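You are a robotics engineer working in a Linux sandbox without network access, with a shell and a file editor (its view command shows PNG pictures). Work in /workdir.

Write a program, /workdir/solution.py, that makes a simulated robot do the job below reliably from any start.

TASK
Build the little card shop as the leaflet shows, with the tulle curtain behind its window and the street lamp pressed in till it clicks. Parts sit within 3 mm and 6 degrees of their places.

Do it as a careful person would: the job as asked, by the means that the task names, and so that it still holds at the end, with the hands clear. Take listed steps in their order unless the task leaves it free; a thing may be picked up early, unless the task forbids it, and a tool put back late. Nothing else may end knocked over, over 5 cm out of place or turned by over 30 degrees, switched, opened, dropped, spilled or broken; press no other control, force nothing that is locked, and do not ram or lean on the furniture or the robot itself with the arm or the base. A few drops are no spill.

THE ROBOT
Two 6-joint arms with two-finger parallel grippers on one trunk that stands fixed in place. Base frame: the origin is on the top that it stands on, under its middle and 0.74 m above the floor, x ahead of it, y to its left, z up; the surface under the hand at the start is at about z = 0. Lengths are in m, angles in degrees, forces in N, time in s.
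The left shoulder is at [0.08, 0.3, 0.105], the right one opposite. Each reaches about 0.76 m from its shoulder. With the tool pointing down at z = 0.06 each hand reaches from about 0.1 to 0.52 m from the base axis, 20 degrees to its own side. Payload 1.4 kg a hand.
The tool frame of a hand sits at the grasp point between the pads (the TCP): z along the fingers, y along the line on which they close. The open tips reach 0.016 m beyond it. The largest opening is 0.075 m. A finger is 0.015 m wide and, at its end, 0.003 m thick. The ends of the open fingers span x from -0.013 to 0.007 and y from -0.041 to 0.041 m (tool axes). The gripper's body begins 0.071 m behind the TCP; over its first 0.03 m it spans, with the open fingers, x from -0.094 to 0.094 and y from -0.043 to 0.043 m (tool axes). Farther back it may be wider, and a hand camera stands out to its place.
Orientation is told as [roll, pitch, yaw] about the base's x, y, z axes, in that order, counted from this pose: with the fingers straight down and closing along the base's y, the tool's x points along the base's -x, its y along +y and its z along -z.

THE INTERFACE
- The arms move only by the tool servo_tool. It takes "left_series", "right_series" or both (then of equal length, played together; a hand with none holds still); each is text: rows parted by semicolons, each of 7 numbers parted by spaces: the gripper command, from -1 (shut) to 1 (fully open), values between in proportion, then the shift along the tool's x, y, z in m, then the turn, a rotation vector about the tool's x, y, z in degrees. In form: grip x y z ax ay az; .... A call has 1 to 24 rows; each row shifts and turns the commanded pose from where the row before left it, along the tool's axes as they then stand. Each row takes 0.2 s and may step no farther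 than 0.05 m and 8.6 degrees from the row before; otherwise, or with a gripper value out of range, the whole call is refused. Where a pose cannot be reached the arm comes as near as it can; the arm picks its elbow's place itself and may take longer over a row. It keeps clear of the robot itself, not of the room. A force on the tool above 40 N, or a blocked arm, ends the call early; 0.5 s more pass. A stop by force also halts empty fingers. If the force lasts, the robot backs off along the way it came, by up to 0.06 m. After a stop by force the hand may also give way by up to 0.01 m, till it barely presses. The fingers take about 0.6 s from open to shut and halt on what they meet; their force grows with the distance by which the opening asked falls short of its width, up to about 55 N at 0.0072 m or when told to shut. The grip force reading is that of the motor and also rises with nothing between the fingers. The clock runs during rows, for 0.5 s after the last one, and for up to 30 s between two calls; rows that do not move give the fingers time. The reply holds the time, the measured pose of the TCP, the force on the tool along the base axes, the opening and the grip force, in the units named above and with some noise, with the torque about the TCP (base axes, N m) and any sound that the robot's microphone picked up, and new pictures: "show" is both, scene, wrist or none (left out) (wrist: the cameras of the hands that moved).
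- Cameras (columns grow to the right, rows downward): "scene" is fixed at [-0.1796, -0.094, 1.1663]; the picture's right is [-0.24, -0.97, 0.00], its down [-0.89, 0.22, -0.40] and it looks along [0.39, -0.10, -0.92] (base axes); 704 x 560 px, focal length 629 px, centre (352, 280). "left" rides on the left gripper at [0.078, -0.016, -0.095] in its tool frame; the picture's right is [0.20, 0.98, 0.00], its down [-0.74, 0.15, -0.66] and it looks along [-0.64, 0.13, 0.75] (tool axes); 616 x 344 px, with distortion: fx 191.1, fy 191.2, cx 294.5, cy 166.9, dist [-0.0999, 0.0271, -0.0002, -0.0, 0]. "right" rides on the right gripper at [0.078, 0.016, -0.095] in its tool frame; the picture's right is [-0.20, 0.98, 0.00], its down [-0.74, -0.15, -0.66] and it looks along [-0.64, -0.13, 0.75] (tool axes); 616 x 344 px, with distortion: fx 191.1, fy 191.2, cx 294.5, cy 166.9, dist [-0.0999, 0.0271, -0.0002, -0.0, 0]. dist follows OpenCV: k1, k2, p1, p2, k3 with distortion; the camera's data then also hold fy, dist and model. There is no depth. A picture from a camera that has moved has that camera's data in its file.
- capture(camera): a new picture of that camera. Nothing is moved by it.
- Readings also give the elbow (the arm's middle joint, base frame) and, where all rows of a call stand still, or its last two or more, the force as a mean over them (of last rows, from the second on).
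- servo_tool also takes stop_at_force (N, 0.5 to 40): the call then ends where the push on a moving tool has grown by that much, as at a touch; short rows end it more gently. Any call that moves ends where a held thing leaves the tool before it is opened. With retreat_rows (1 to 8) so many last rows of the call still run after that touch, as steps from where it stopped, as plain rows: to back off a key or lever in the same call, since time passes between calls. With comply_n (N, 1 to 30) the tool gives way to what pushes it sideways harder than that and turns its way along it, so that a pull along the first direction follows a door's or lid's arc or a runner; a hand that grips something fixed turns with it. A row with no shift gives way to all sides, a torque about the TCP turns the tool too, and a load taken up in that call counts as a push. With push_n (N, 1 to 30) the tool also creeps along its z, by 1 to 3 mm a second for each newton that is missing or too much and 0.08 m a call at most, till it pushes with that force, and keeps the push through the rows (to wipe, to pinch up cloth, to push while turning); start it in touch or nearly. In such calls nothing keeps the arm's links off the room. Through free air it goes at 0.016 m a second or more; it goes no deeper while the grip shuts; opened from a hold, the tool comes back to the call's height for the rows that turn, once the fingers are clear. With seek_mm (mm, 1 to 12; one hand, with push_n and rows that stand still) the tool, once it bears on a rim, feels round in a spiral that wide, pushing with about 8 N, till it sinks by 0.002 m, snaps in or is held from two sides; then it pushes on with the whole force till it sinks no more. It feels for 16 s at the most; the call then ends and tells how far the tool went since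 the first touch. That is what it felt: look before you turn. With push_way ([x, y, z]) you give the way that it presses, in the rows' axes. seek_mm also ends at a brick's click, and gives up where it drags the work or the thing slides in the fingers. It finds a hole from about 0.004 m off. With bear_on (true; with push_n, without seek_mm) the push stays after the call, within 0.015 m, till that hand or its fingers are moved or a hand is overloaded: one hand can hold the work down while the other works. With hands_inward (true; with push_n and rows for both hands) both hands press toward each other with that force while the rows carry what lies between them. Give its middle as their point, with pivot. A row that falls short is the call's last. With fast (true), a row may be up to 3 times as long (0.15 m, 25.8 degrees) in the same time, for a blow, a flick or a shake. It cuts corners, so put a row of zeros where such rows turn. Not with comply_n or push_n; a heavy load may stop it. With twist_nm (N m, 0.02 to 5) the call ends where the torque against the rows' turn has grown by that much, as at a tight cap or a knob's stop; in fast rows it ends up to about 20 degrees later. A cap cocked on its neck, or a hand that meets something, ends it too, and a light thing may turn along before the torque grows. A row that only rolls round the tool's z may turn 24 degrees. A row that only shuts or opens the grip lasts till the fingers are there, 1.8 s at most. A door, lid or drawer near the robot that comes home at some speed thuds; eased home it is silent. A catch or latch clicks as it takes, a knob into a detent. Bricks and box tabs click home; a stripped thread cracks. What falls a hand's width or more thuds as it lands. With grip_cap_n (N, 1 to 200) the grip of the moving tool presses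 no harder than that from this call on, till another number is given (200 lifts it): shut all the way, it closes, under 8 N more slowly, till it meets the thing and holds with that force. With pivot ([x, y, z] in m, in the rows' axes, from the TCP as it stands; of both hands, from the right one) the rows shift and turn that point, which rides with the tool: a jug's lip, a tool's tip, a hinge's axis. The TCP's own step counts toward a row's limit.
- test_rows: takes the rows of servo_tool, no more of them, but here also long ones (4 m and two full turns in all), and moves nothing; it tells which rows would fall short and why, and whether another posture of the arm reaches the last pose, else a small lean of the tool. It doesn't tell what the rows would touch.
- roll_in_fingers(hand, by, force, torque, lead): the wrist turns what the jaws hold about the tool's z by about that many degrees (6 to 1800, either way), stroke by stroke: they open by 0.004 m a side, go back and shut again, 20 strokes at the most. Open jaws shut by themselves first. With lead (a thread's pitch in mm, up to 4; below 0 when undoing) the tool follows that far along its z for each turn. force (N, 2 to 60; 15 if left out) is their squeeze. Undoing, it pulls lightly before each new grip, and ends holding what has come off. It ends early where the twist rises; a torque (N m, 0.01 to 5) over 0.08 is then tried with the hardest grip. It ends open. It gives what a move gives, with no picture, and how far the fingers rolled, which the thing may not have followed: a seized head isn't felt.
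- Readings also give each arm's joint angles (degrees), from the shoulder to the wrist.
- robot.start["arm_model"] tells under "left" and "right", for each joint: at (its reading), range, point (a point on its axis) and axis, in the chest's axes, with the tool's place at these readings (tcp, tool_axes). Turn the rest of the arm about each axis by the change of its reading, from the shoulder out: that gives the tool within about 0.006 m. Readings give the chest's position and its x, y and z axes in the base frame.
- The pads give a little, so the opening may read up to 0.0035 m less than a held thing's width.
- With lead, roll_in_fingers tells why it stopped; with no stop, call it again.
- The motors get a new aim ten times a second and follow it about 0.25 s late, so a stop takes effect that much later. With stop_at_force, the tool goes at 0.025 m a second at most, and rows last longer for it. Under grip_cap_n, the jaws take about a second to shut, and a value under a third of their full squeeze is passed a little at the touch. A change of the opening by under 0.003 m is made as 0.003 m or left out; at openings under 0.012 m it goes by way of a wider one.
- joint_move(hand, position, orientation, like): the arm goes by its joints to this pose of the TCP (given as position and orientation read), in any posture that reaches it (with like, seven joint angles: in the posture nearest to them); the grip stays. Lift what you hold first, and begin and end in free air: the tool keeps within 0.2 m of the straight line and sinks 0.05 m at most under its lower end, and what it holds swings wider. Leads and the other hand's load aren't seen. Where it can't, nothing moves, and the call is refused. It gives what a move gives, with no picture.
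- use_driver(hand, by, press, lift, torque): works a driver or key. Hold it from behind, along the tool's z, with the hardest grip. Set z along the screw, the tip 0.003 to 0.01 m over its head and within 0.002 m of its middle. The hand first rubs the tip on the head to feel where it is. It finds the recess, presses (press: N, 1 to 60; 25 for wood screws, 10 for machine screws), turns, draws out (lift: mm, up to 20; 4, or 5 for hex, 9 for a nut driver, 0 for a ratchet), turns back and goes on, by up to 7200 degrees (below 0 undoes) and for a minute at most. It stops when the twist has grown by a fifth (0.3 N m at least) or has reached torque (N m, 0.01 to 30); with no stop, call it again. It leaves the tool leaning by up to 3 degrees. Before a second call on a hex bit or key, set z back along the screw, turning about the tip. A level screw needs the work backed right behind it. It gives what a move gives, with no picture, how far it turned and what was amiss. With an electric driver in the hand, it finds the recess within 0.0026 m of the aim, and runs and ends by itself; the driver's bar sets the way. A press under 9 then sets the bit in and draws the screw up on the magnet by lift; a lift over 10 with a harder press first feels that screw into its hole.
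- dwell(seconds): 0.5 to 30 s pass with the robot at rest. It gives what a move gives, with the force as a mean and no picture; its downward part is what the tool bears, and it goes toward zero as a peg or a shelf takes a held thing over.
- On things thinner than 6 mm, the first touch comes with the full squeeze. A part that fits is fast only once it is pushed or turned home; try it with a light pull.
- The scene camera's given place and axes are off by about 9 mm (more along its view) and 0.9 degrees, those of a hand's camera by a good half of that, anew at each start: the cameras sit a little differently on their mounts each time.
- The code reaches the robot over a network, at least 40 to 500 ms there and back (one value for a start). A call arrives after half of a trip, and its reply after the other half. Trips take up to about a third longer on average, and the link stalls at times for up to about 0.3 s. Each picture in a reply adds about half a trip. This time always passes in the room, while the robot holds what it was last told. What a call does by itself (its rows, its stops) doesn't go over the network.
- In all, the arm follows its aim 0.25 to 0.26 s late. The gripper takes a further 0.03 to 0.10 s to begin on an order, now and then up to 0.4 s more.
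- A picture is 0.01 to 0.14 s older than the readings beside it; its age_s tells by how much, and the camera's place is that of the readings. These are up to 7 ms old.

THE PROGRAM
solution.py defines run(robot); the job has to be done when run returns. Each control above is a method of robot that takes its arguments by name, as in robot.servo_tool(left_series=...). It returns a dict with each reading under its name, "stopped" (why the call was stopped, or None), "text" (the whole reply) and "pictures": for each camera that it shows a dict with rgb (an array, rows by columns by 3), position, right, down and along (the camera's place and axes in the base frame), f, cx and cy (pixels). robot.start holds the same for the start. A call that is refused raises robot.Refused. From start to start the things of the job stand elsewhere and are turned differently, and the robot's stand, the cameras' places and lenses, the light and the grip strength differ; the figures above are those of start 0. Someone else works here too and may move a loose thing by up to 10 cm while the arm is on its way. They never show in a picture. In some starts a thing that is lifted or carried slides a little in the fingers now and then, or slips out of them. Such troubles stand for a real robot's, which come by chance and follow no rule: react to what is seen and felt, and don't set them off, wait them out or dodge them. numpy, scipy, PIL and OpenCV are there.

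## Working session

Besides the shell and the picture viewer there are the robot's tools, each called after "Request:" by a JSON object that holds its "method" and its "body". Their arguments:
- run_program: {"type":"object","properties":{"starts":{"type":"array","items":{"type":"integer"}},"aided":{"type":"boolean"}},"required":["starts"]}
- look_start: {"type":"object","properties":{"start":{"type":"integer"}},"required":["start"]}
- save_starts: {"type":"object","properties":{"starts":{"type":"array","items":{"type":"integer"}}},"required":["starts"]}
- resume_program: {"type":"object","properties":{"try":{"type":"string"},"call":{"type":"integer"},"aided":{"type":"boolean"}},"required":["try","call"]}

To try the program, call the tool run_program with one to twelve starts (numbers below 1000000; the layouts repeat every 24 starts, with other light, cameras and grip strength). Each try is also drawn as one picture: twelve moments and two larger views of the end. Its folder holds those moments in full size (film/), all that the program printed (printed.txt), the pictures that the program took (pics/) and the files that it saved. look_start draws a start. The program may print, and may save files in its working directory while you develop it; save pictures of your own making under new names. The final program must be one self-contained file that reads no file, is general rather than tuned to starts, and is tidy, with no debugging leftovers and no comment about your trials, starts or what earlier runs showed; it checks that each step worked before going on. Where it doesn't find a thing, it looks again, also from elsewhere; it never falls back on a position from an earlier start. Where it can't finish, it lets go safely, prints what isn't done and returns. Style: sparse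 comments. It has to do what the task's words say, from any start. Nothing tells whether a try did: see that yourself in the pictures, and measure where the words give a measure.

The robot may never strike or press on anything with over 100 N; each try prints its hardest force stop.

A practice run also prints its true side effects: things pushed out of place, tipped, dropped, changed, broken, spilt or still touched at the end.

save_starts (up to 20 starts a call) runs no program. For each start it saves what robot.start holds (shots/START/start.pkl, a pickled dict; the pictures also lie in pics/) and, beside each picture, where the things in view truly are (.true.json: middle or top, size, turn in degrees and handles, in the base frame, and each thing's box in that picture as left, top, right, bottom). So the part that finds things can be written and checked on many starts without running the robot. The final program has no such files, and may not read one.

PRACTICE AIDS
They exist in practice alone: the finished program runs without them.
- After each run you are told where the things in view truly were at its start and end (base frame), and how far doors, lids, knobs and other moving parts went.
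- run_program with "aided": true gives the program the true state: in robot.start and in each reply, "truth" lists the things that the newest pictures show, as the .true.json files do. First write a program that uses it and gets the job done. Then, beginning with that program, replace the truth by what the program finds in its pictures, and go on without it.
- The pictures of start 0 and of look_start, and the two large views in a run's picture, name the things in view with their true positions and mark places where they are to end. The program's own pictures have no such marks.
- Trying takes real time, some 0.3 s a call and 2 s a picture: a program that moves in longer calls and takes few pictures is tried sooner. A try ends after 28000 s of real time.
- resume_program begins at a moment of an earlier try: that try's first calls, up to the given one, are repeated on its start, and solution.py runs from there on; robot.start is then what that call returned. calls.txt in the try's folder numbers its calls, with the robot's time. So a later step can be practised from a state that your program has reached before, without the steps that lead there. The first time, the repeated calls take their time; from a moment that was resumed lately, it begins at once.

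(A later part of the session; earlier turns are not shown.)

```bash
cd /workdir && cat src/g_arm.py src/h_plan.py src/i_bench.py
```

```text
# ---------------------------------------------------------------- motion

LAG = np.array([.2, .45, .42, .27, .4, .33])
STIFFNESS = np.array([80, 80, 80, 40, 10, 10.])


class Trouble(Exception):
    """A step did not go as it should."""


class Arm:
    """The right arm; q is what its motors read and aim what they were last told."""

    def __init__(self, robot):
        self.robot, self.model = robot, Kinematics(USUAL)
        self.note(robot.start)
        self.aim, self.opening = self.q, self.gap
        self.sag, self.in_step = np.array([0, .45, -.5, .2, 0, 0]), False

    def note(self, reply):
        roll, pitch, yaw = reply['right_orientation']
        self.q = MOTORS.joints(shift(*np.asarray(reply['right_position']) * 1000) @ turn('z', yaw)
                               @ turn('y', pitch) @ turn('x', roll) @ DOWN)
        self.gap, self.reply = max(reply['right_finger_gap'] * 1000, 0), reply

    @property
    def pose(self):
        return self.model.pose(self.q)

    def send(self, path, **options):
        """Plays joint angles as rows, with more rows between those that lie far apart."""
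        aims = [self.aim]
        for q in np.reshape(path, (-1, 6)):
            step = vector(inv(MOTORS.pose(aims[-1])) @ MOTORS.pose(q))
            size = max(np.linalg.norm(step[:3]) / 32, np.linalg.norm(step[3:]) / 7,
                       np.abs(q - aims[-1]).max() / 8)
            aims.extend(np.linspace(aims[-1], q, int(size) + 2)[1:])
        poses = MOTORS.pose(aims)
        rows = ['%.4f %.6f %.6f %.6f %.4f %.4f %.4f' % (min(self.opening / 37.5 - 1, 1), *v[:3] / 1000, *v[3:])
                for v in vector(inv(poses[:-1]) @ poses[1:])]
        for i in range(0, len(rows), 24):
            self.note(self.robot.servo_tool(right_series=';'.join(rows[i:i + 24]), **options))
            if self.reply['stopped']:
                self.aim, self.in_step = self.q, False
                raise Trouble(self.reply['stopped'])
        self.aim = aims[-1]

    def go(self, path, free=True, **options):
        """Follows a path, allowing for each joint's sag and friction; in free air it learns the sag."""
        path = np.reshape(path, (-1, 6))
        steps = np.diff(np.vstack([self.q, path]), axis=0)
        self.send(path - self.sag + LAG * np.clip(steps / .12, -1, 1), **options)
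        if free:
            if np.linalg.norm(self.pose[:3, 3] - self.model.pose(path[-1])[:3, 3]) > 15:
                raise Trouble('the hand did not get where it was sent')
            self.learn(self.q - path[-1], .6 * (np.abs(steps[-1]) > .4))

    def learn(self, error, gain):
        """Adds to the sag, but not what a nearly straight elbow makes of a tiny error in reach."""
        straight = np.clip((60 - self.q[2]) / 20, 0, 1)
        self.sag = self.sag + gain * (error - straight * error[2] * np.array([0, -.5, 1, -.5, 0, 0]))

    def nudge(self, step):
        """Moves some joints by a little, each with a run-up, while friction holds the others."""
        q, moved = self.q + step, step != 0
        rest = np.where(moved, q - self.sag, self.aim)
        self.send(rest + moved * (LAG * np.c_[[-1, -1, 1, 1, 0]] - np.c_[[.5, .5, 0, 0, 0]]))
        self.learn(self.q - q, .4 * moved)

    def ease(self):
        """Takes the strain off the joints."""
        self.send(self.q - self.sag)

    def dip(self, angle):
        """Turns the shoulder alone, which lowers or raises the hand along a known arc."""
        aim = np.tile(self.aim, (3, 1))
        aim[:, 1] = self.q[1] - self.sag[1] + np.sign(angle) * LAG[1] + angle * np.array([.4, .8, 1])
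        self.send(aim)

    def press(self, point, force):
        """Bears straight down with a force at a frame fixed to the tool."""
        down = -(self.pose @ point)[2, :3]
        turns = np.degrees(np.degrees(force * down @ self.model.jacobian(self.q, point)[:3] / 1000) / STIFFNESS)
        self.send(np.linspace(self.aim, self.q - self.sag + turns + LAG * np.clip(turns, -1, 1), 4)[1:])

    def set_aim(self):
        """Ties the servo's aim to a known pose; for free air only."""
        self.aim, T = self.q, MOTORS.pose(self.q)
        angles = Rotation.from_matrix((T @ DOWN)[:3, :3]).as_euler('xyz', degrees=True)
        self.note(self.robot.joint_move(hand='right', position=(T[:3, 3] / 1000).tolist(),
                                        orientation=angles.tolist(),
                                        like=self.reply['right_joint angles']))
        self.in_step = True

    def fingers(self, opening):
        self.opening = opening
        self.send(self.aim)

    def look(self):
        return View(self.robot.capture(camera='right')['pictures']['right'], self.gap, self.model)


def within_reach(model, hands, pivots, most):
    """Leans poses outward about the pivots by as little as the joints allow.

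    Gives the joint angles (NaN where no lean will do) and the lean.
    """
    angles = np.linspace(0, most, 17)
    wrist = (hands @ inv(WRIST_TO_TCP))[..., :3, 3] - BASE
    hinge = shift(*np.moveaxis(pivots, -1, 0)) @ turn('z', np.degrees(np.arctan2(wrist[..., 1], wrist[..., 0])))
    q = model.joints(hinge[..., None, :, :] @ turn('y', -angles) @ (inv(hinge) @ hands)[..., None, :, :])
    ok = model.room(q) > 1
    first = ok.argmax(-1)
    q = np.take_along_axis(q, first[..., None, None], -2)[..., 0, :]
    return np.where(ok.any(-1)[..., None], q, np.nan), angles[first]


def straight(a, b, step=8.):
    """Poses from a (left out) to b."""
    v = vector(inv(a) @ b)
    n = int(max(np.linalg.norm(v[:3]) / step, np.linalg.norm(v[3:]) / step * 2)) + 1
    return a @ frame(np.linspace(0, 1, n + 1)[1:, None] * v)


class Space:
    """Knows what stands in the way of the hand and its load."""

    def __init__(self, model, obstacles, gap, load=None):
        self.model, self.obstacles = model, obstacles + [(ROOM, np.eye(4))]
        self.bodies = [(hand_shape(round(gap)), np.eye(4)), (CAMERA, np.eye(4))] + ([load] if load else [])
        self.corners = np.vstack([apply(T, shape.corners) for shape, T in self.bodies])

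    def height(self, hands):
        return apply(hands, self.corners)[..., 2].min(-1)

    def clearance(self, q):
        shoulder, elbow, forearm, hands = self.model.links(np.reshape(q, (-1, 6)))
        out = [separation(shape, hands @ T, self.obstacles + [(ARM_FOOT, np.eye(4))])
               for shape, T in self.bodies]
        bones = np.concatenate([apply(shoulder, grid([0], [0], range(100, 265, 40))),
                                apply(elbow, grid(range(0, 245, 40), [0], [50])),
                                forearm[:, None, :3, 3]], 1)
        out += [shape.distance(apply(inv(T), bones), 65).min(1) - 35 for shape, T in self.obstacles]
        return np.min(out, 0)

    def column(self, q, ceiling):
        """Joint angles that lift the hand from q till all of it is over the ceiling."""
        path, T = [q], self.model.pose(q)
        foot = self.corners[apply(T, self.corners)[:, 2].argmin()]
        while self.height(T) < ceiling:
            T = shift(z=min(15, ceiling + 1 - self.height(T))) @ T
            q, _ = within_reach(self.model, T, apply(T, [foot])[0], 10)
            if np.isnan(q).any() or len(path) > 20:
                raise Trouble('no way up for the hand')
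            T = self.model.pose(q)
            path.append(q)

    def route(self, a, b, ceiling):
        """Joint angles from a to b, with the forearm raised so as to pass over everything."""
        path = np.linspace(a, b, int(np.abs(b - a).max() / 6) + 2)
        need = min(self.clearance([a, b]).min(), 25) - 1
        floor = min(self.height(self.model.pose([a, b])).min(), ceiling) - 1
        bow = np.sin(np.linspace(0, np.pi, len(path)))[:, None] ** .6
        for elbow, shoulder in sorted(grid(range(0, 41, 4), range(0, 31, 10)).tolist(), key=sum):
            q = path - bow.round(6) * [0, shoulder, elbow - shoulder * .7, 0, 0, 0]
            if (self.model.room(q[1:]).min() > min(self.model.room(a), 0) and self.height(self.model.pose(q)).min() > floor
                    and self.clearance(q).min() > need):
                return q[1:]
        raise Trouble('no free way for the arm')


# ---------------------------------------------------------------- choosing a grasp

def grasps(part):
    """Poses of the TCP in a part's frame, with the side, tilt and hold of each."""
    step = 15 if part.round else 90 if part.shape in (COUNTER, CHIMNEY) else 180
    ways = grid(range(0, 360, step), span(55, 5), range(len(part.holds)))
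    x, z = part.holds[ways[:, 2].astype(int)].T
    return shift(x, 0, z) @ turn('z', ways[:, 0]) @ turn('y', ways[:, 1]) @ DOWN, ways


def width(part, grasp):
    """The part's breadth between the fingers."""
    corners = part.shape.corners
    return 2 * apply(inv(grasp), corners[corners[:, 2] > grasp[2, 3] - 14])[:, 1].max()


def site_cost(model, obstacles, part, site, poses, rise, play):
    """How awkward each grasp is for a part at a site, with the fingers open by play."""
    sites = shift(z=[0, rise]) @ site
    q, lean = within_reach(model, sites[:, None] @ poses, sites[:, None, :3, 3], 4)
    cost = 2 * np.exp(-model.room(q).min(0).clip(0) / 3) + 2 * lean[0] + lean[1]
    cost[np.isnan(q).any((0, 2))] = np.inf
    gaps = np.round([width(part, G) + play for G in poses])
    for gap in np.unique(gaps):
        k, space = (gaps == gap) & np.isfinite(cost), Space(model, obstacles, gap)
        if k.any():
            clear = np.minimum(space.clearance(q[0, k]), space.height(site @ poses[k]))
            cost[k] += np.where(clear > 1, 6 * np.exp(-clear.clip(0) / 2.5), np.inf)
    return cost


def rank_grasps(model, obstacles, part, start, site):
    """(cost, grasp, site) for the ways to carry a part from start to a site, best first."""
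    poses, ways = grasps(part)
    take = site_cost(model, obstacles, part, start, poses, 20, 20)
    take += (ways[:, 1] / 25) ** 2 + np.linalg.norm(poses[:, :3, 3] - poses[0, :3, 3], axis=1) / 25
    leave = site_cost(model, obstacles, part, site.pose, poses, site.depth + 4, 9)
    spin = ways[None, :, 0] - ways[:, None, 0]
    turned = (turn('z', spin)[..., :2, :2] @ poses[:, None, :2, 3:])[..., 0]
    same = ((spin * part.turns % 360 == 0) & (ways[None, :, 1] == ways[:, None, 1])
            & (poses[None, :, 2, 3] == poses[:, None, 2, 3]) & (np.abs(turned - poses[:, :2, 3]).max(-1) < .1))
    cost = np.where(same, take[:, None] + leave, np.inf)
    best = zip(*np.unravel_index(np.argsort(cost, None)[:30], cost.shape))
    return [(cost[i, j], poses[i], site.turned(spin[i, j])) for i, j in best if np.isfinite(cost[i, j])]


# ---------------------------------------------------------------- the work place

EYE = np.eye(4)


def spread_out(q, count):
    """Of many joint angles, a few that differ as much as can be."""
    chosen = [0]
    for _ in range(count - 1):
        apart = np.linalg.norm((q[:, None] - q[chosen]) * [1.5, 1, 1, 1, 1, .5], axis=2)
        chosen.append(apart.min(1).argmax())
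    return list(q[chosen])


class Bench:
    """Keeps track of where things are, and moves the hand about between them."""

    def __init__(self, robot):
        self.arm, self.random = Arm(robot), np.random.default_rng(1)
        self.plinth, self.rack = Thing('plinth', PLINTH), Thing('rack', RACK)
        self.parts, self.load, self.margin = kit(self.plinth, self.rack), None, 45
        for part in self.parts:
            if part.slot:
                part.base, part.local = self.rack, part.slot.local

    def family(self, thing):
        """A thing and all that it carries, each with its pose in the thing's frame."""
        members = {thing: EYE}
        for part in self.parts:
            if part.base is thing:
                members.update({member: part.local @ T for member, T in self.family(part).items()})
        return members

    def obstacles(self, *others):
        roots = [t for t in [self.plinth, self.rack] + self.parts if t.base is None and t.local is not None]
        return [(thing.shape, root.pose @ T) for root in roots for thing, T in self.family(root).items()
                if thing not in others]

    def space(self):
        load = self.load and (self.load.shape, self.load.local)
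        return Space(self.arm.model, self.obstacles(), max(self.arm.gap, self.arm.opening), load)

    def ceiling(self):
        tops = [apply(T, shape.corners)[:, 2].max() for shape, T in self.obstacles()]
        return max([POST_TOP] + tops) + self.margin

    def rise(self):
        path = self.space().column(self.arm.q, self.ceiling())
        if len(path) > 1:
            self.arm.go(path[1:])
        if not self.arm.in_step:
            self.arm.set_aim()

    def travel(self, q):
        self.rise()
        self.arm.go(self.space().route(self.arm.q, q, self.ceiling()))

    def joints(self, hand, pivot):
        q, _ = within_reach(self.arm.model, hand, pivot, 6)
        if np.isnan(q).any():
            raise Trouble('out of reach')
        return q

    def way_down(self, hand, pivot):
        """Joint angles from over the ceiling down to a pose of the hand."""
        return self.space().column(self.joints(hand, pivot), self.ceiling())[::-1]

    def viewpoints(self, target, near, far, count=20000):
        """Joint angles, over the ceiling, from which the camera has a point well in view."""
        model, space, draw = self.arm.model, self.space(), lambda a, b: self.random.uniform(a, b, count)
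        lean, wide = (20, 1.2) if self.load else (40, .7)
        cameras = turn('z', draw(-180, 180)) @ turn('x', draw(-lean, lean)) @ turn('y', draw(-lean, lean)) @ DOWN @ MOUNT
        sight = unit(np.c_[draw(-wide, wide), draw(-.5, -.2), np.ones(count)])
        sight *= draw(near, far)[:, None]
        rays = (cameras[:, :3, :3] @ sight[..., None])[..., 0]
        cameras[:, :3, 3] = target - rays
        hands = cameras @ inv(model.mount)
        k = (unit(rays)[:, 2] < -.6) & (np.linalg.norm(hands[:, :2, 3] - BASE[:2], axis=1) > 150)
        if self.load:
            mount = inv(self.load.local) @ model.mount
            k &= ~self.load.shape.hides(mount[:3, 3], apply(mount, sight), 25)
        q = model.joints(hands[k])
        q = q[(model.room(q) > 3) & (q[:, 0] < 50) & (q[:, 2] > 30)][:2000]
        q = q[space.height(model.pose(q)) > self.ceiling() + 8][:400]
        return q[space.clearance(q) > 25] if len(q) else q

    def tour(self, stops):
        """Takes a picture at each of the joint angles, the nearest first."""
        views = []
        while stops:
            self.travel(stops.pop(np.abs(stops - self.arm.q).max(1).argmin()))
            views.append(self.arm.look())
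        return views

    def watch(self, targets, near, far):
        """Takes a picture of each of the points, from a place that is not far to go to."""
        views = []
        for target in targets:
            q = self.viewpoints(target, near, far)
            if len(q):
                views += self.tour([q[np.abs(q - self.arm.q).max(1).argsort()[len(q) // 20]]])
        return views

    def circle_round(self, target, count, near=170, far=300):
        """Takes pictures of a point from different sides."""
        for extra in (0, 100, 200):
            q = self.viewpoints(target, near, far + extra)
            if len(q) > 20:
                return self.tour(spread_out(q[np.abs(q - self.arm.q).max(1).argsort()], count))
        raise Trouble('no place to look from')

    def sweep(self):
        """Pictures of the whole work place."""
        rounds = [(r, a) for r, way in ((440, 1), (190, -1)) for a in [25, -8, -40, -72, -105][::way]]
        return self.watch([apply(shift(*BASE) @ turn('z', a), [(r, 0, 0)])[0] for r, a in rounds], 280, 340)

    def screens(self, view, *others):
        held = [(self.load.shape, view.hand @ self.load.local)] if self.load and self.load not in others else []
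        return [view.fingers, (ARM_FOOT, EYE)] + held + self.obstacles(*others)

    def sights(self, views, *others):
        return [(view, EYE, self.screens(view, *others)) for view in views]

    def floors(self, views):
        """Those of the pictures in which the plinth's floor can be read."""
        for view in views:
            view.board = read_floor(view, [view.fingers])
        return [view for view in views if view.board]

    def calibrate(self, floors):
        """Looks at the plinth from all round and fits the arm to that; gives the pictures."""
        for _ in range(4):
            self.plinth.put(level(floors[-1].camera @ floors[-1].board[0], 0))
            views = self.circle_round(apply(self.plinth.pose, [(0, 25, FLOOR)])[0], 9)
            fresh = self.floors(views)
            for used in (floors + fresh, fresh) if len(fresh) > 5 else ():
                model, errors = calibrate(self.arm.model, used)
                if errors.max() < 4:
                    self.arm.model, self.margin = model, 14
                    used[-1].place(model)
                    self.plinth.put(level(used[-1].camera @ used[-1].board[0], 0))
                    return views
            floors = fresh or floors
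        raise Trouble('the arm could not be calibrated')

    def survey(self):
        self.arm.opening, views, floors = 10, [], []
        for _ in range(3):
            if not floors:
                views = self.sweep()
                floors = self.floors(views)
        if not floors:
            raise Trouble('the plinth is nowhere to be seen')
        views += self.calibrate(floors)
        for view in views:
            view.place(self.arm.model)
        loose = [self.rack] + [part for part in self.parts if not part.slot]
        for thing in sorted(loose, key=lambda thing: -thing.shape.high[0]):
            self.search(thing, views)
        for thing in loose:
            if thing.local is None or not self.confirm(thing):
                self.find(thing)

    def assembly(self, thing):
        """The shape and the coloured points of a thing with all that it carries."""
        family = self.family(thing)
        return (joined([(member.shape, T) for member, T in family.items()]),
                [(apply(T, [point])[0], colour) for member, T in family.items()
                 for point, colour in PAINT.get(member.shape, [])])

    def match(self, thing, T, views, reach, swing):
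        """Fits a thing's outline near T; gives the pose and the support."""
        shape, sights = self.assembly(thing)[0], self.sights(views, *self.family(thing))
        sights.sort(key=lambda s: -len(s[0].outline(shape, T, s[2])[0]) / np.sum((s[0].camera - T)[:3, 3] ** 2))
        swing, play = 0 if thing.round else swing, 1 if thing.base is None else 4
        ranges = span(reach, 1.5), span(reach, 1.5), 0, 0, 0, span(swing, min(100 / shape.high[0], 7.5))
        return fit(shape, level(T, T[2, 3]), sights[:6], ranges, (9, 9, .3 * play, .1 * play, .1 * play, swing + .1), 1.)

    def search(self, thing, views, near=None):
        """Looks for a thing on the table by its colours and outline; tells whether it seems to be there."""
        shape, paint = self.assembly(thing)
        taken = self.obstacles(*self.family(thing)) + [(ROOM, EYE), (ARM_FOOT, EYE)]
        allowed = np.min([other.distance(apply(inv(T), TABLE + [0, 0, 4])) for other, T in taken], 0) > 5
        if near is not None:
            allowed &= np.linalg.norm(TABLE[..., :2] - near[:2], axis=2) < 200
        small = shape.high[0] < 25
        yaws = np.arange(0, 1 if thing.round else 360 / thing.turns, 15 if small else 4)
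        found = [(colour, *self.match(thing, T, views, 7.5, 45 if small else 6))
                 for colour, T in colour_peaks(paint, views, yaws, allowed, 3)]
        colour, T, support = max(found, key=lambda f: f[0] * f[2])
        self.found = colour, support
        if colour * support > .15:
            thing.put(T)
        return colour * support > .15

    def locate(self, thing, views, reach, swing):
        """Renews a thing's pose from pictures; tells whether it is there."""
        T, support = self.match(thing, thing.pose, views, reach, swing)
        self.support = support
        if support > .33:
            thing.put(T, thing.base)
        return support > .33

    def confirm(self, thing):
        """Looks closely at where a thing seems to be; tells whether it is there."""
        views = self.circle_round(thing.pose[:3, 3] + [0, 0, 30], 4 if thing is self.rack else 2, 150, 260)
        if thing.shape is ROOF:
            thing.put(max((self.match(thing, thing.pose @ turn('z', a), views, 3, 2) for a in (0, 180)),
                          key=lambda f: f[1])[0])
        return self.locate(thing, views, 6, 4) and (thing is not self.plinth or self.track_plinth(views[-1]))

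    def find(self, thing):
        """Looks for a thing round where it last was, and then everywhere."""
        for near in [thing.local[:3, 3]] * 2 * (thing.local is not None) + [None] * 2:
            views = self.sweep() if near is None else self.circle_round(near, 4, 260, 360)
            if thing is self.plinth and any(self.read_plinth(view) for view in views[::-1]):
                return
            if self.search(thing, views, near) and self.confirm(thing):
                return
        raise Trouble(f'the {thing.name} is nowhere to be seen')

    def read_plinth(self, view):
        """Renews the plinth's pose from its floor, where that shows."""
        view.board = read_floor(view, self.screens(view, self.plinth), self.plinth.pose)
        if view.board:
            T, cov = view.camera @ view.board[0], view.board[1]
            off = vector(inv(T) @ level(T, 0))[2:5]
            self.plinth.put(T @ frame(cov[:, 2:5] @ np.linalg.solve(cov[2:5, 2:5] + np.diag([.5, .15, .15]) ** 2, off)))
        return bool(view.board)

    def track_plinth(self, view):
        """Renews the plinth's pose from a picture; tells whether it was seen."""
        if self.read_plinth(view):
            return True
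        T, support = align(PLINTH, self.plinth.pose, self.sights([view], self.plinth),
                           level(self.plinth.pose, 0), (1, 1, .2, .05, .05, .4))
        view.dbg = support
        if support > .4:
            self.plinth.put(T)
        return support > .4
```

```bash
cd /workdir && cat src/d_view.py src/e_board.py src/e_search.py src/f_calib.py
```

```text
# ---------------------------------------------------------------- pictures

def sample(image, uv):
    flat = uv.reshape(-1, 2).astype(np.float32)
    rows = np.pad(flat, ((0, 1024 - len(flat) % 1024), (0, 0))).reshape(-1, 1024, 2)
    out = cv2.remap(image, rows, None, cv2.INTER_LINEAR, borderMode=cv2.BORDER_REPLICATE)
    return out.reshape((-1,) + image.shape[2:])[:len(flat)].reshape(uv.shape[:-1] + image.shape[2:])


class View:
    """One picture of the hand camera."""

    def __init__(self, picture, gap, model):
        self.rgb = picture['rgb'].astype(np.float32)
        self.grey = self.rgb.mean(2)
        self.light = (self.rgb / 255) ** 2.2
        self.focal = np.array([picture['f'], picture.get('fy', picture['f'])])
        self.centre = np.array([picture['cx'], picture['cy']])
        self.dist = np.asarray(picture.get('dist', np.zeros(5)))
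        told = shift(*np.asarray(picture['position']) * 1000)
        told[:3, :3] = np.transpose([picture['right'], picture['down'], picture['along']])
        self.q = MOTORS.joints(frame(vector(told)) @ inv(MOUNT))
        self.gap, self.board, self.tints, self.fields = gap, None, None, {}
        self.place(model)

    def place(self, model):
        self.hand = model.pose(self.q)
        self.camera = self.hand @ model.mount
        self.fingers = hand_shape(round(self.gap)), self.hand

    def warp(self, xy):
        k1, k2, p1, p2, k3 = self.dist
        x, y = xy[..., 0], xy[..., 1]
        r = np.minimum(x * x + y * y, 6)
        gain = 1 + r * (k1 + r * (k2 + r * k3))
        return np.stack([x * gain + 2 * p1 * x * y + p2 * (r + 2 * x * x),
                         y * gain + 2 * p2 * x * y + p1 * (r + 2 * y * y)], -1)

    def pixel(self, X):
        """Pixels of points in the camera's frame."""
        xy = np.clip(X[..., :2] / np.maximum(X[..., 2:], 1e-3), -9, 9)
        return np.where(X[..., 2:] > 5, self.warp(xy) * self.focal + self.centre, -99)

    def ray(self, uv):
        xy = seen = (uv - self.centre) / self.focal
        for _ in range(15):
            xy = xy + .8 * (seen - self.warp(xy))
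        return np.concatenate([xy, np.ones_like(xy[..., :1])], -1)

    def inside(self, uv, border=3):
        return ((uv > border) & (uv < np.array(self.grey.shape[::-1]) - 1 - border)).all(-1)

    def on_plane(self, uv, z):
        d = self.ray(uv) @ self.camera[:3, :3].T
        return self.camera[:3, 3] + d * (z - self.camera[2, 3]) / np.minimum(d[..., 2:], -1e-3)

    def hidden(self, X, screens, grow=1.):
        """Which of the world points X lie behind one of the (shape, pose) screens."""
        out = np.zeros(len(X), bool)
        for shape, T in screens:
            local = apply(inv(T), np.vstack([self.camera[:3, 3], X]))
            out |= shape.hides(local[0], local[1:], grow)
        return out

    def outline(self, shape, T, screens=()):
        """Points on the edges of a shape that can be seen from here, and their directions."""
        eye = (inv(T) @ self.camera)[:3, 3]
        front = ((eye - shape.points) * shape.normals).sum(-1) > 0
        k = np.flatnonzero((front[0] != front[1]) | (front[0] & shape.sharp))
        k = k[self.inside(self.pixel(apply(inv(self.camera) @ T, shape.points[k])))]
        k = k[~shape.hides(eye, shape.points[k], -.1)]
        k = k[~self.hidden(apply(T, shape.points[k]), screens)]
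        return shape.points[k], shape.along[k]

    def project_edges(self, T, points, along):
        """Pixel, normal and length in the picture of each piece of edge."""
        T = inv(self.camera) @ T
        uv = self.pixel(apply(T, points))
        way = self.pixel(apply(T, points + along)) - uv
        return uv, unit(way[..., ::-1] * [1, -1]), np.linalg.norm(way, axis=-1)

    def edge_field(self, blur):
        """Each pixel's edge as a vector at twice its angle, of length 1 on a clear edge's crest."""
        if blur not in self.fields:
            gy, gx = np.gradient(cv2.GaussianBlur(self.light ** .4, (0, 0), blur), axis=(0, 1))
            crest = cv2.dilate((gx * gx + gy * gy).sum(2), np.ones((2 * round(2 * blur) + 1,) * 2))
            field = np.dstack([(gx * gx - gy * gy).sum(2), 2 * (gx * gy).sum(2)])
            self.fields[blur] = field / (crest + (.025 / blur) ** 2)[..., None]
        return self.fields[blur]

    def find_edges(self, uv, normal, reach):
        """Offset along each normal of the likeliest edge, and its contrast from 0 to 1."""
        steps = np.arange(-reach - 1.5, reach + 1.6, .5)
        line = uv[:, None] + normal[:, None] * steps[:, None]
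        side = normal[:, None, ::-1] * [.7, -.7]
        light = sum(sample(self.light, line + k * side) for k in (-1, 0, 1)) / 3
        light = (light[:, :-2] + 2 * light[:, 1:-1] + light[:, 2:]) / 4
        scale = (light.mean(1, keepdims=True) + .01) ** .6
        slope = np.linalg.norm((light[:, 2:] - light[:, :-2]) / scale, axis=2)
        a, b, c, at = slope[:, :-2], slope[:, 1:-1], slope[:, 2:], steps[3:-3]
        contrast = np.where((b >= a) & (b > c), b * b / (b * b + .12 ** 2), 0)
        best = (contrast * np.exp(-(at / reach) ** 2)).argmax(1)
        a, b, c, contrast = (x[np.arange(len(uv)), best] for x in (a, b, c, contrast))
        return at[best] + .25 * np.clip((c - a) / (2 * b - a - c + 1e-9), -1, 1), contrast


def score_poses(shape, T, poses, sights, blur=.7):
    """How well a shape's outline, as it shows at T, lies on edges at each of the poses near T."""
    score, total = np.zeros(len(poses)), 5.
    for view, carrier, screens in sights:
        points, along = view.outline(shape, carrier @ T, screens)
        k = slice(None, None, len(points) // 150 + 1)
        uv, normal, length = view.project_edges(carrier @ poses, points[k], along[k] * k.step)
        (a, b), (x, y) = np.moveaxis(sample(view.edge_field(blur), uv), -1, 0), np.moveaxis(normal, -1, 0)
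        length = np.median(length, 0)
        score += (a * (x * x - y * y) + 2 * b * x * y).clip(-.2) @ length
        total += length.sum()
    return score / total


def align(shape, T, sights, prior, spread, reaches=(4, 2.5, 1.5), about=np.eye(4)):
    """Fits a shape's pose to edges in pictures.

    Each sight is (view, carrier, screens), with the shape at carrier @ T. The fit is drawn
    toward the pose prior by the spread of the six coordinates of the shape's frame about.
    Gives the pose and the share of the outline that lies on an edge.
    """
    nudges, support = frame(.05 * np.eye(6)), 0.
    for reach in reaches:
        rows = []
        for view, carrier, screens in sights:
            points, along = view.outline(shape, carrier @ T, screens)
            if len(points):
                uv, normal, length = view.project_edges(carrier @ T, points, along)
                moved = view.pixel(apply(inv(view.camera) @ carrier @ T @ nudges, points))
                rows.append(np.c_[((moved - uv) * normal).sum(-1).T / .05,
                                  np.transpose(view.find_edges(uv, normal, reach)), length])
        if not rows:
            return T, 0.
        rows = np.vstack(rows)
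        J, (offset, contrast, length) = rows[:, :6], rows[:, 6:].T
        off = vector(inv(prior @ about) @ T @ about)
        P = (vector(inv(prior @ about) @ T @ nudges @ about) - off).T / .05 / np.reshape(spread, (6, 1))
        step = np.zeros(6)
        for scale in np.array([1, .6, .4, .3, .3]) * reach:
            weight = contrast * length / (1 + ((offset - J @ step) / scale) ** 2) ** 2
            step = np.linalg.solve(J.T * weight @ J + P.T @ P, J.T * weight @ offset - P.T @ (off / spread))
        T = T @ frame(step)
        support = (contrast * (np.abs(offset - J @ step) < .7)) @ length / (length.sum() + 5)
    return T, support


def fit(shape, T, sights, ranges, spread, blur=.7, about=np.eye(4)):
    """Tries all offsets from T that the six ranges make in the frame about, and aligns the best."""
    poses = T @ about @ frame(grid(*ranges)) @ inv(about)
    best = poses[score_poses(shape, T, poses, sights, blur).argmax()]
    return align(shape, best, sights, T, spread, (2 + 1.5 * blur, 2, 1.5), about)


# ---------------------------------------------------------------- the plinth's chequered floor

def centre_corners(image, uv, arms):
    """Moves pixels to where the image is point-symmetric; also tells which came to be so."""
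    maps = np.dstack([image, *np.gradient(image)[::-1]])
    for _ in range(5):
        a, b = sample(maps, uv[:, None] + arms), sample(maps, uv[:, None] - arms)
        odd, J = (a - b)[..., :1], (a - b)[..., 1:]
        Jt = np.swapaxes(J, 1, 2)
        uv = uv - np.clip(np.linalg.solve(Jt @ J + 1e-6 * np.eye(2), Jt @ odd)[..., 0], -1, 1)
    return uv, (a + b)[..., 0], odd[..., 0].std(1) < .25 * (a + b)[..., 0].std(1)


def chequer_corners(view):
    smooth = cv2.GaussianBlur(np.log(view.grey + 20), (0, 0), 1.2)
    gy, gx = np.gradient(smooth)
    gxy, gxx = np.gradient(gx)
    saddle = gxy * gxy - gxx * np.gradient(gy, axis=0)
    peak = (saddle == cv2.dilate(saddle, np.ones((5, 5)))) & (saddle > 2e-4)
    uv = np.argwhere(peak)[:, ::-1].astype(float)
    uv, _, ok = centre_corners(smooth, uv[view.inside(uv, 4)], circle(2.6, 0, sides=16)[:8, :2])
    return np.delete(uv[ok], cKDTree(uv[ok]).query_pairs(2, output_type='ndarray')[:, 1], 0)


def tile_corners(view, T):
    """The floor's corners that show clearly near where the pose T puts them."""
    points = grid(span(90, 10), np.arange(-10, 71, 10), [FLOOR])
    arms = grid(span(3.5, 1.4) + .7, [.7, 2.1, 3.5], [0])
    arms = arms[np.abs(arms[:, 0]) < 4]
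    near = [view.pixel(apply(T, (points[:, None] + k * arms).reshape(-1, 3))) for k in (1, -1)]
    uv, values, ok = centre_corners(view.grey, view.pixel(apply(T, points)),
                                    (near[0] - near[1]).reshape(len(points), -1, 2) / 2)
    pattern = unit(np.tanh(arms[:, 0] / 1.5) * np.tanh(arms[:, 1] / 1.5))
    match = unit(values - values.mean(1, keepdims=True)) @ pattern
    ok &= (match * (-1) ** (points[:, :2].sum(1) / 10) < -.8) & (values.std(1) > 8)
    ok &= view.inside(uv, 5)
    return uv[ok], points[ok]


def grow_lattice(view, uv):
    """The largest 10 mm lattice among the corners: its pixels, points and pose in the camera."""
    P = view.on_plane(uv, FLOOR)[:, :2] @ [1, 1j]
    near = np.abs(P - complex(*view.camera[:2, 3])) < 400
    uv, P = uv[near], P[near]
    if len(P) < 12:
        return None
    flat = np.c_[P.real, P.imag]
    arms = (P[cKDTree(flat).query(flat, 5)[1][:, 1:]] - P[:, None]) / 10
    square = (np.abs((arms ** 4).mean(1)) / (np.abs(arms) ** 4).mean(1) - np.abs(arms.mean(1))
              - np.abs(np.log(np.abs(arms))).mean(1))
    rays, best = view.ray(uv)[:, :2], (11, None)
    for seed in np.argsort(-square)[:5]:
        cell = 10 * np.abs(arms[seed]).mean() * np.exp(1j * np.angle((arms[seed] ** 4).mean()) / 4)
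        ij = np.c_[((P - P[seed]) / cell).real, ((P - P[seed]) / cell).imag]
        for radius in (1.6, 2.5, 3.5, 5, 7, 10, 20):
            index = np.round(ij)
            ok = (np.abs(ij - index).max(1) < .25) & (np.hypot(*index.T) < radius)
            H = cv2.findHomography(rays[ok], index[ok], cv2.RANSAC, .2)[0] if ok.sum() > 5 else None
            if H is None:
                break
            ij = cv2.perspectiveTransform(rays[None], H)[0]
        else:
            ok &= np.abs(ij - index).max(1) < .12
            if ok.sum() > best[0]:
                T = shift(*flat[seed]) @ turn('z', np.angle(cell, deg=True))
                best = ok.sum(), (uv[ok], np.c_[index[ok] * 10, np.full(ok.sum(), FLOOR)],
                                  inv(view.camera) @ T)
    return best[1]


def floor_kind(x, y):
    """0 dark tile, 1 white tile, 2 paving, 3 socket, 4 beside the plinth."""
    kind = np.where(y > -20, (x // 10 + y // 10) % 2, 2)
    for outline in SOCKETS:
        (x0, y0, _), (x1, y1, _) = outline.min(0), outline.max(0)
        kind[(x > x0) & (x < x1) & (y > y0) & (y < y1)] = 3
    return np.where((np.abs(x) > 100) | (np.abs(y) > 80), 4, kind)


def rank_placements(view, T, points, screens):
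    """Scores for the ways in which the plinth can lie on the lattice T, and their poses."""
    cells = grid(np.arange(-235, 240, 10), np.arange(-235, 240, 10), [FLOOR])
    uv = view.pixel(apply(T, cells))
    seen = view.inside(uv, 1) & ~view.hidden(apply(view.camera @ T, cells), screens)
    colour = np.log(sample(cv2.GaussianBlur(view.rgb, (0, 0), .8), uv) + 3).reshape(48, 48, 3)
    i, j = (points[:, :2] // 10 + 24).astype(int).T
    around = np.stack([colour[i - a, j - b] for a in (0, 1) for b in (0, 1)], 1)
    dark, white = np.median(np.sort(around, 1)[:, 1:3], 0)
    shade = (colour - white).mean(2) / (dark - white).mean()
    warmth = (colour - white) @ [1, 0, -1]
    kinds = [(1, .25, -.1, .12), (.05, .22, 0, .06), (.2, .22, -.06, .06), (1.5, .4, 0, .2),
             (.3, .3, .25, .1)]
    fit = np.log([np.exp(-((shade - a) / b) ** 2 / 2 - ((warmth - c) / d) ** 2 / 2) / (b * d) + 1.5
                  for a, b, c, d in kinds]) * seen.reshape(48, 48)
    fit -= fit.max(0) / 2
    for a, b in itertools.product((0, 1), repeat=2):
        fit[2:, i - a, j - b] -= 1
    kind = floor_kind(*grid(np.arange(-115, 120, 10), np.arange(-95, 100, 10)).T).reshape(24, 20)
    scores, poses = [], []
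    for quarter in range(4):
        plan = np.rot90(kind, quarter)
        score = sum(cv2.matchTemplate(np.float32(f), np.float32(plan == k), cv2.TM_CCORR)
                    for k, f in enumerate(fit))
        xy = (grid(*map(range, score.shape)) + np.array(plan.shape) / 2 - 24) * 10
        scores.append(score.ravel())
        poses.append(shift(*xy.T) @ turn('z', 90 * quarter))
    return np.concatenate(scores), np.concatenate(poses)


def read_floor(view, screens, expected=None):
    """The plinth's pose in the camera's frame and its covariance, or None."""
    lattice = grow_lattice(view, chequer_corners(view))
    if lattice is None:
        return None
    uv, points, T = lattice

    def solve():
        return least_squares(lambda v: (view.pixel(apply(T @ frame(v), points)) - uv).ravel(),
                             np.zeros(6), loss='cauchy', f_scale=.3)
    for _ in range(2):
        T = T @ frame(solve().x)
    scores, poses = rank_placements(view, T, points, screens)
    if expected is not None:
        off = vector(inv(expected) @ view.camera @ T @ poses)
        scores[(np.hypot(off[:, 0], off[:, 1]) < 5) & (np.abs(off[:, 5]) < 6)] += 45
    second, first = np.argsort(scores)[-2:]
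    view.dbg = len(uv), scores[first], scores[first] - scores[second]
    if scores[first] - scores[second] < 25:
        return None
    T = T @ poses[first]
    for _ in range(2):
        uv, points = tile_corners(view, T)
        if len(uv) < 10:
            return None
        fit = solve()
        T = T @ frame(fit.x)
    view.dbg += len(uv), np.median(np.abs(fit.fun)) * 100
    if np.median(np.abs(fit.fun)) > .3:
        return None
    return T, np.linalg.inv(fit.jac.T @ fit.jac + 1e-6 * np.eye(6)) * .2 ** 2


# ---------------------------------------------------------------- searching the table

CELL = 3
TABLE = grid(range(-180, 480, CELL), range(-900, 90, CELL), [0]).reshape(220, 330, 3)


def tints(view):
    """Each pixel's shade, redness and blueness against the bare table; NaN on the hand itself."""
    hand = np.zeros(view.grey.shape, np.uint8)
    for rings in view.fingers[0].lofts:
        for piece in zip(rings, rings[1:]):
            X = apply(inv(view.camera) @ view.hand, np.linspace(*piece, 6).reshape(-1, 3))
            if X[:, 2].min() > 5:
                cv2.fillConvexPoly(hand, cv2.convexHull(view.pixel(X).astype(np.int32)), 1)
    hand = cv2.dilate(hand, np.ones((9, 9))) > 0
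    colour = np.where(hand[..., None], np.nan, np.log(view.rgb + 10))
    uv = view.pixel(apply(inv(view.camera), TABLE[60:210:4, 80:280:4].reshape(-1, 3)))
    mat = sample(colour, uv[view.inside(uv)])
    mat = mat[mat[:, 0] - mat[:, 2] > .12]
    if len(mat) < 20:
        return colour * np.nan
    mat = np.median(mat[mat[:, 1] >= np.median(mat[:, 1]) - .3], 0)
    return (colour - mat) @ np.float32([[0, 1, 0], [1, -1, -1], [0, 0, 1]])


def likeness(views, X, colour):
    """How well, from 0 to 1, the pictures agree that the points X have a colour."""
    votes, total = 0., .5
    for view in views:
        if view.tints is None:
            view.tints = tints(view)
        local = apply(inv(view.camera), X.reshape(-1, 3))
        uv = view.pixel(local)
        k = view.inside(uv)
        vote = np.full(len(uv), np.nan)
        vote[k] = np.exp(-(((sample(view.tints, uv[k]) - colour[:3]) / colour[3:]) ** 2).sum(1) / 4)
        weight = np.isfinite(vote) / (1 + (np.linalg.norm(local, axis=1) / 400) ** 4)
        votes, total = votes + np.nan_to_num(vote) * weight, total + weight
    return (votes / total).reshape(X.shape[:-1]).astype(np.float32)


def colour_peaks(paint, views, yaws, allowed, count):
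    """The likeliest poses on the table for a thing with coloured points, and their scores."""
    maps = {}
    scores = np.zeros((len(yaws),) + TABLE.shape[:2], np.float32)
    for point, colour in paint:
        key = round(point[2]), colour
        if key not in maps:
            maps[key] = np.log(likeness(views, TABLE + [0, 0, point[2]], colour) + .08)
        for score, (x, y, _) in zip(scores, apply(turn('z', yaws), [point])[:, 0] / CELL):
            score += cv2.warpAffine(maps[key], np.float32([[1, 0, -y], [0, 1, -x]]), score.shape[::-1],
                                    borderValue=-2.5)
    best, peaks = np.exp(scores.max(0) / len(paint)) * allowed, []
    for _ in range(count):
        i, j = np.unravel_index(best.argmax(), best.shape)
        peaks.append((best[i, j], shift(*TABLE[i, j]) @ turn('z', yaws[scores[:, i, j].argmax()])))
        best[np.linalg.norm(TABLE - TABLE[i, j], axis=2) < 25] = 0
    return peaks


# ---------------------------------------------------------------- calibration

JOINT_PLAY = np.array([.12, .04, .04, .04, .05, .06])
USUAL = np.r_[np.zeros(14), -.9]
SPREAD = np.array([.01, 1, 1, 2.5, 2.5, 2.5, 3, 3, 10, .5, .5, .5, 1, .3, .5])


def floor_covariance(view, model):
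    """How far the plinth as seen may lie from where the joint readings put it."""
    J = model.jacobian(view.q, model.mount @ view.board[0]) * JOINT_PLAY
    return view.board[1] + J @ J.T + np.diag([.2, .2, .2, .03, .03, .03]) ** 2


def calibrate(model, views):
    """Fits the arm to pictures of the plinth at rest; also gives each picture's misfit."""
    q, seen = np.array([v.q for v in views]), np.array([v.board[0] for v in views])
    white = np.linalg.inv(np.linalg.cholesky([floor_covariance(v, model) for v in views]))
    start = level(model.pose(q[-1]) @ model.mount @ seen[-1], 0)

    def misfit(x):
        arm = Kinematics(x[:15])
        plinth = start @ shift(*x[15:17]) @ turn('z', x[17])
        return (white @ vector(inv(arm.pose(q) @ arm.mount @ seen) @ plinth)[..., None]).ravel()
    x = least_squares(lambda x: np.r_[misfit(x), (x[:15] - USUAL) / SPREAD],
                      np.r_[model.values, 0, 0, 0], loss='soft_l1', f_scale=2).x
    return Kinematics(x[:15]), np.sqrt((misfit(x).reshape(-1, 6) ** 2).mean(1))
```

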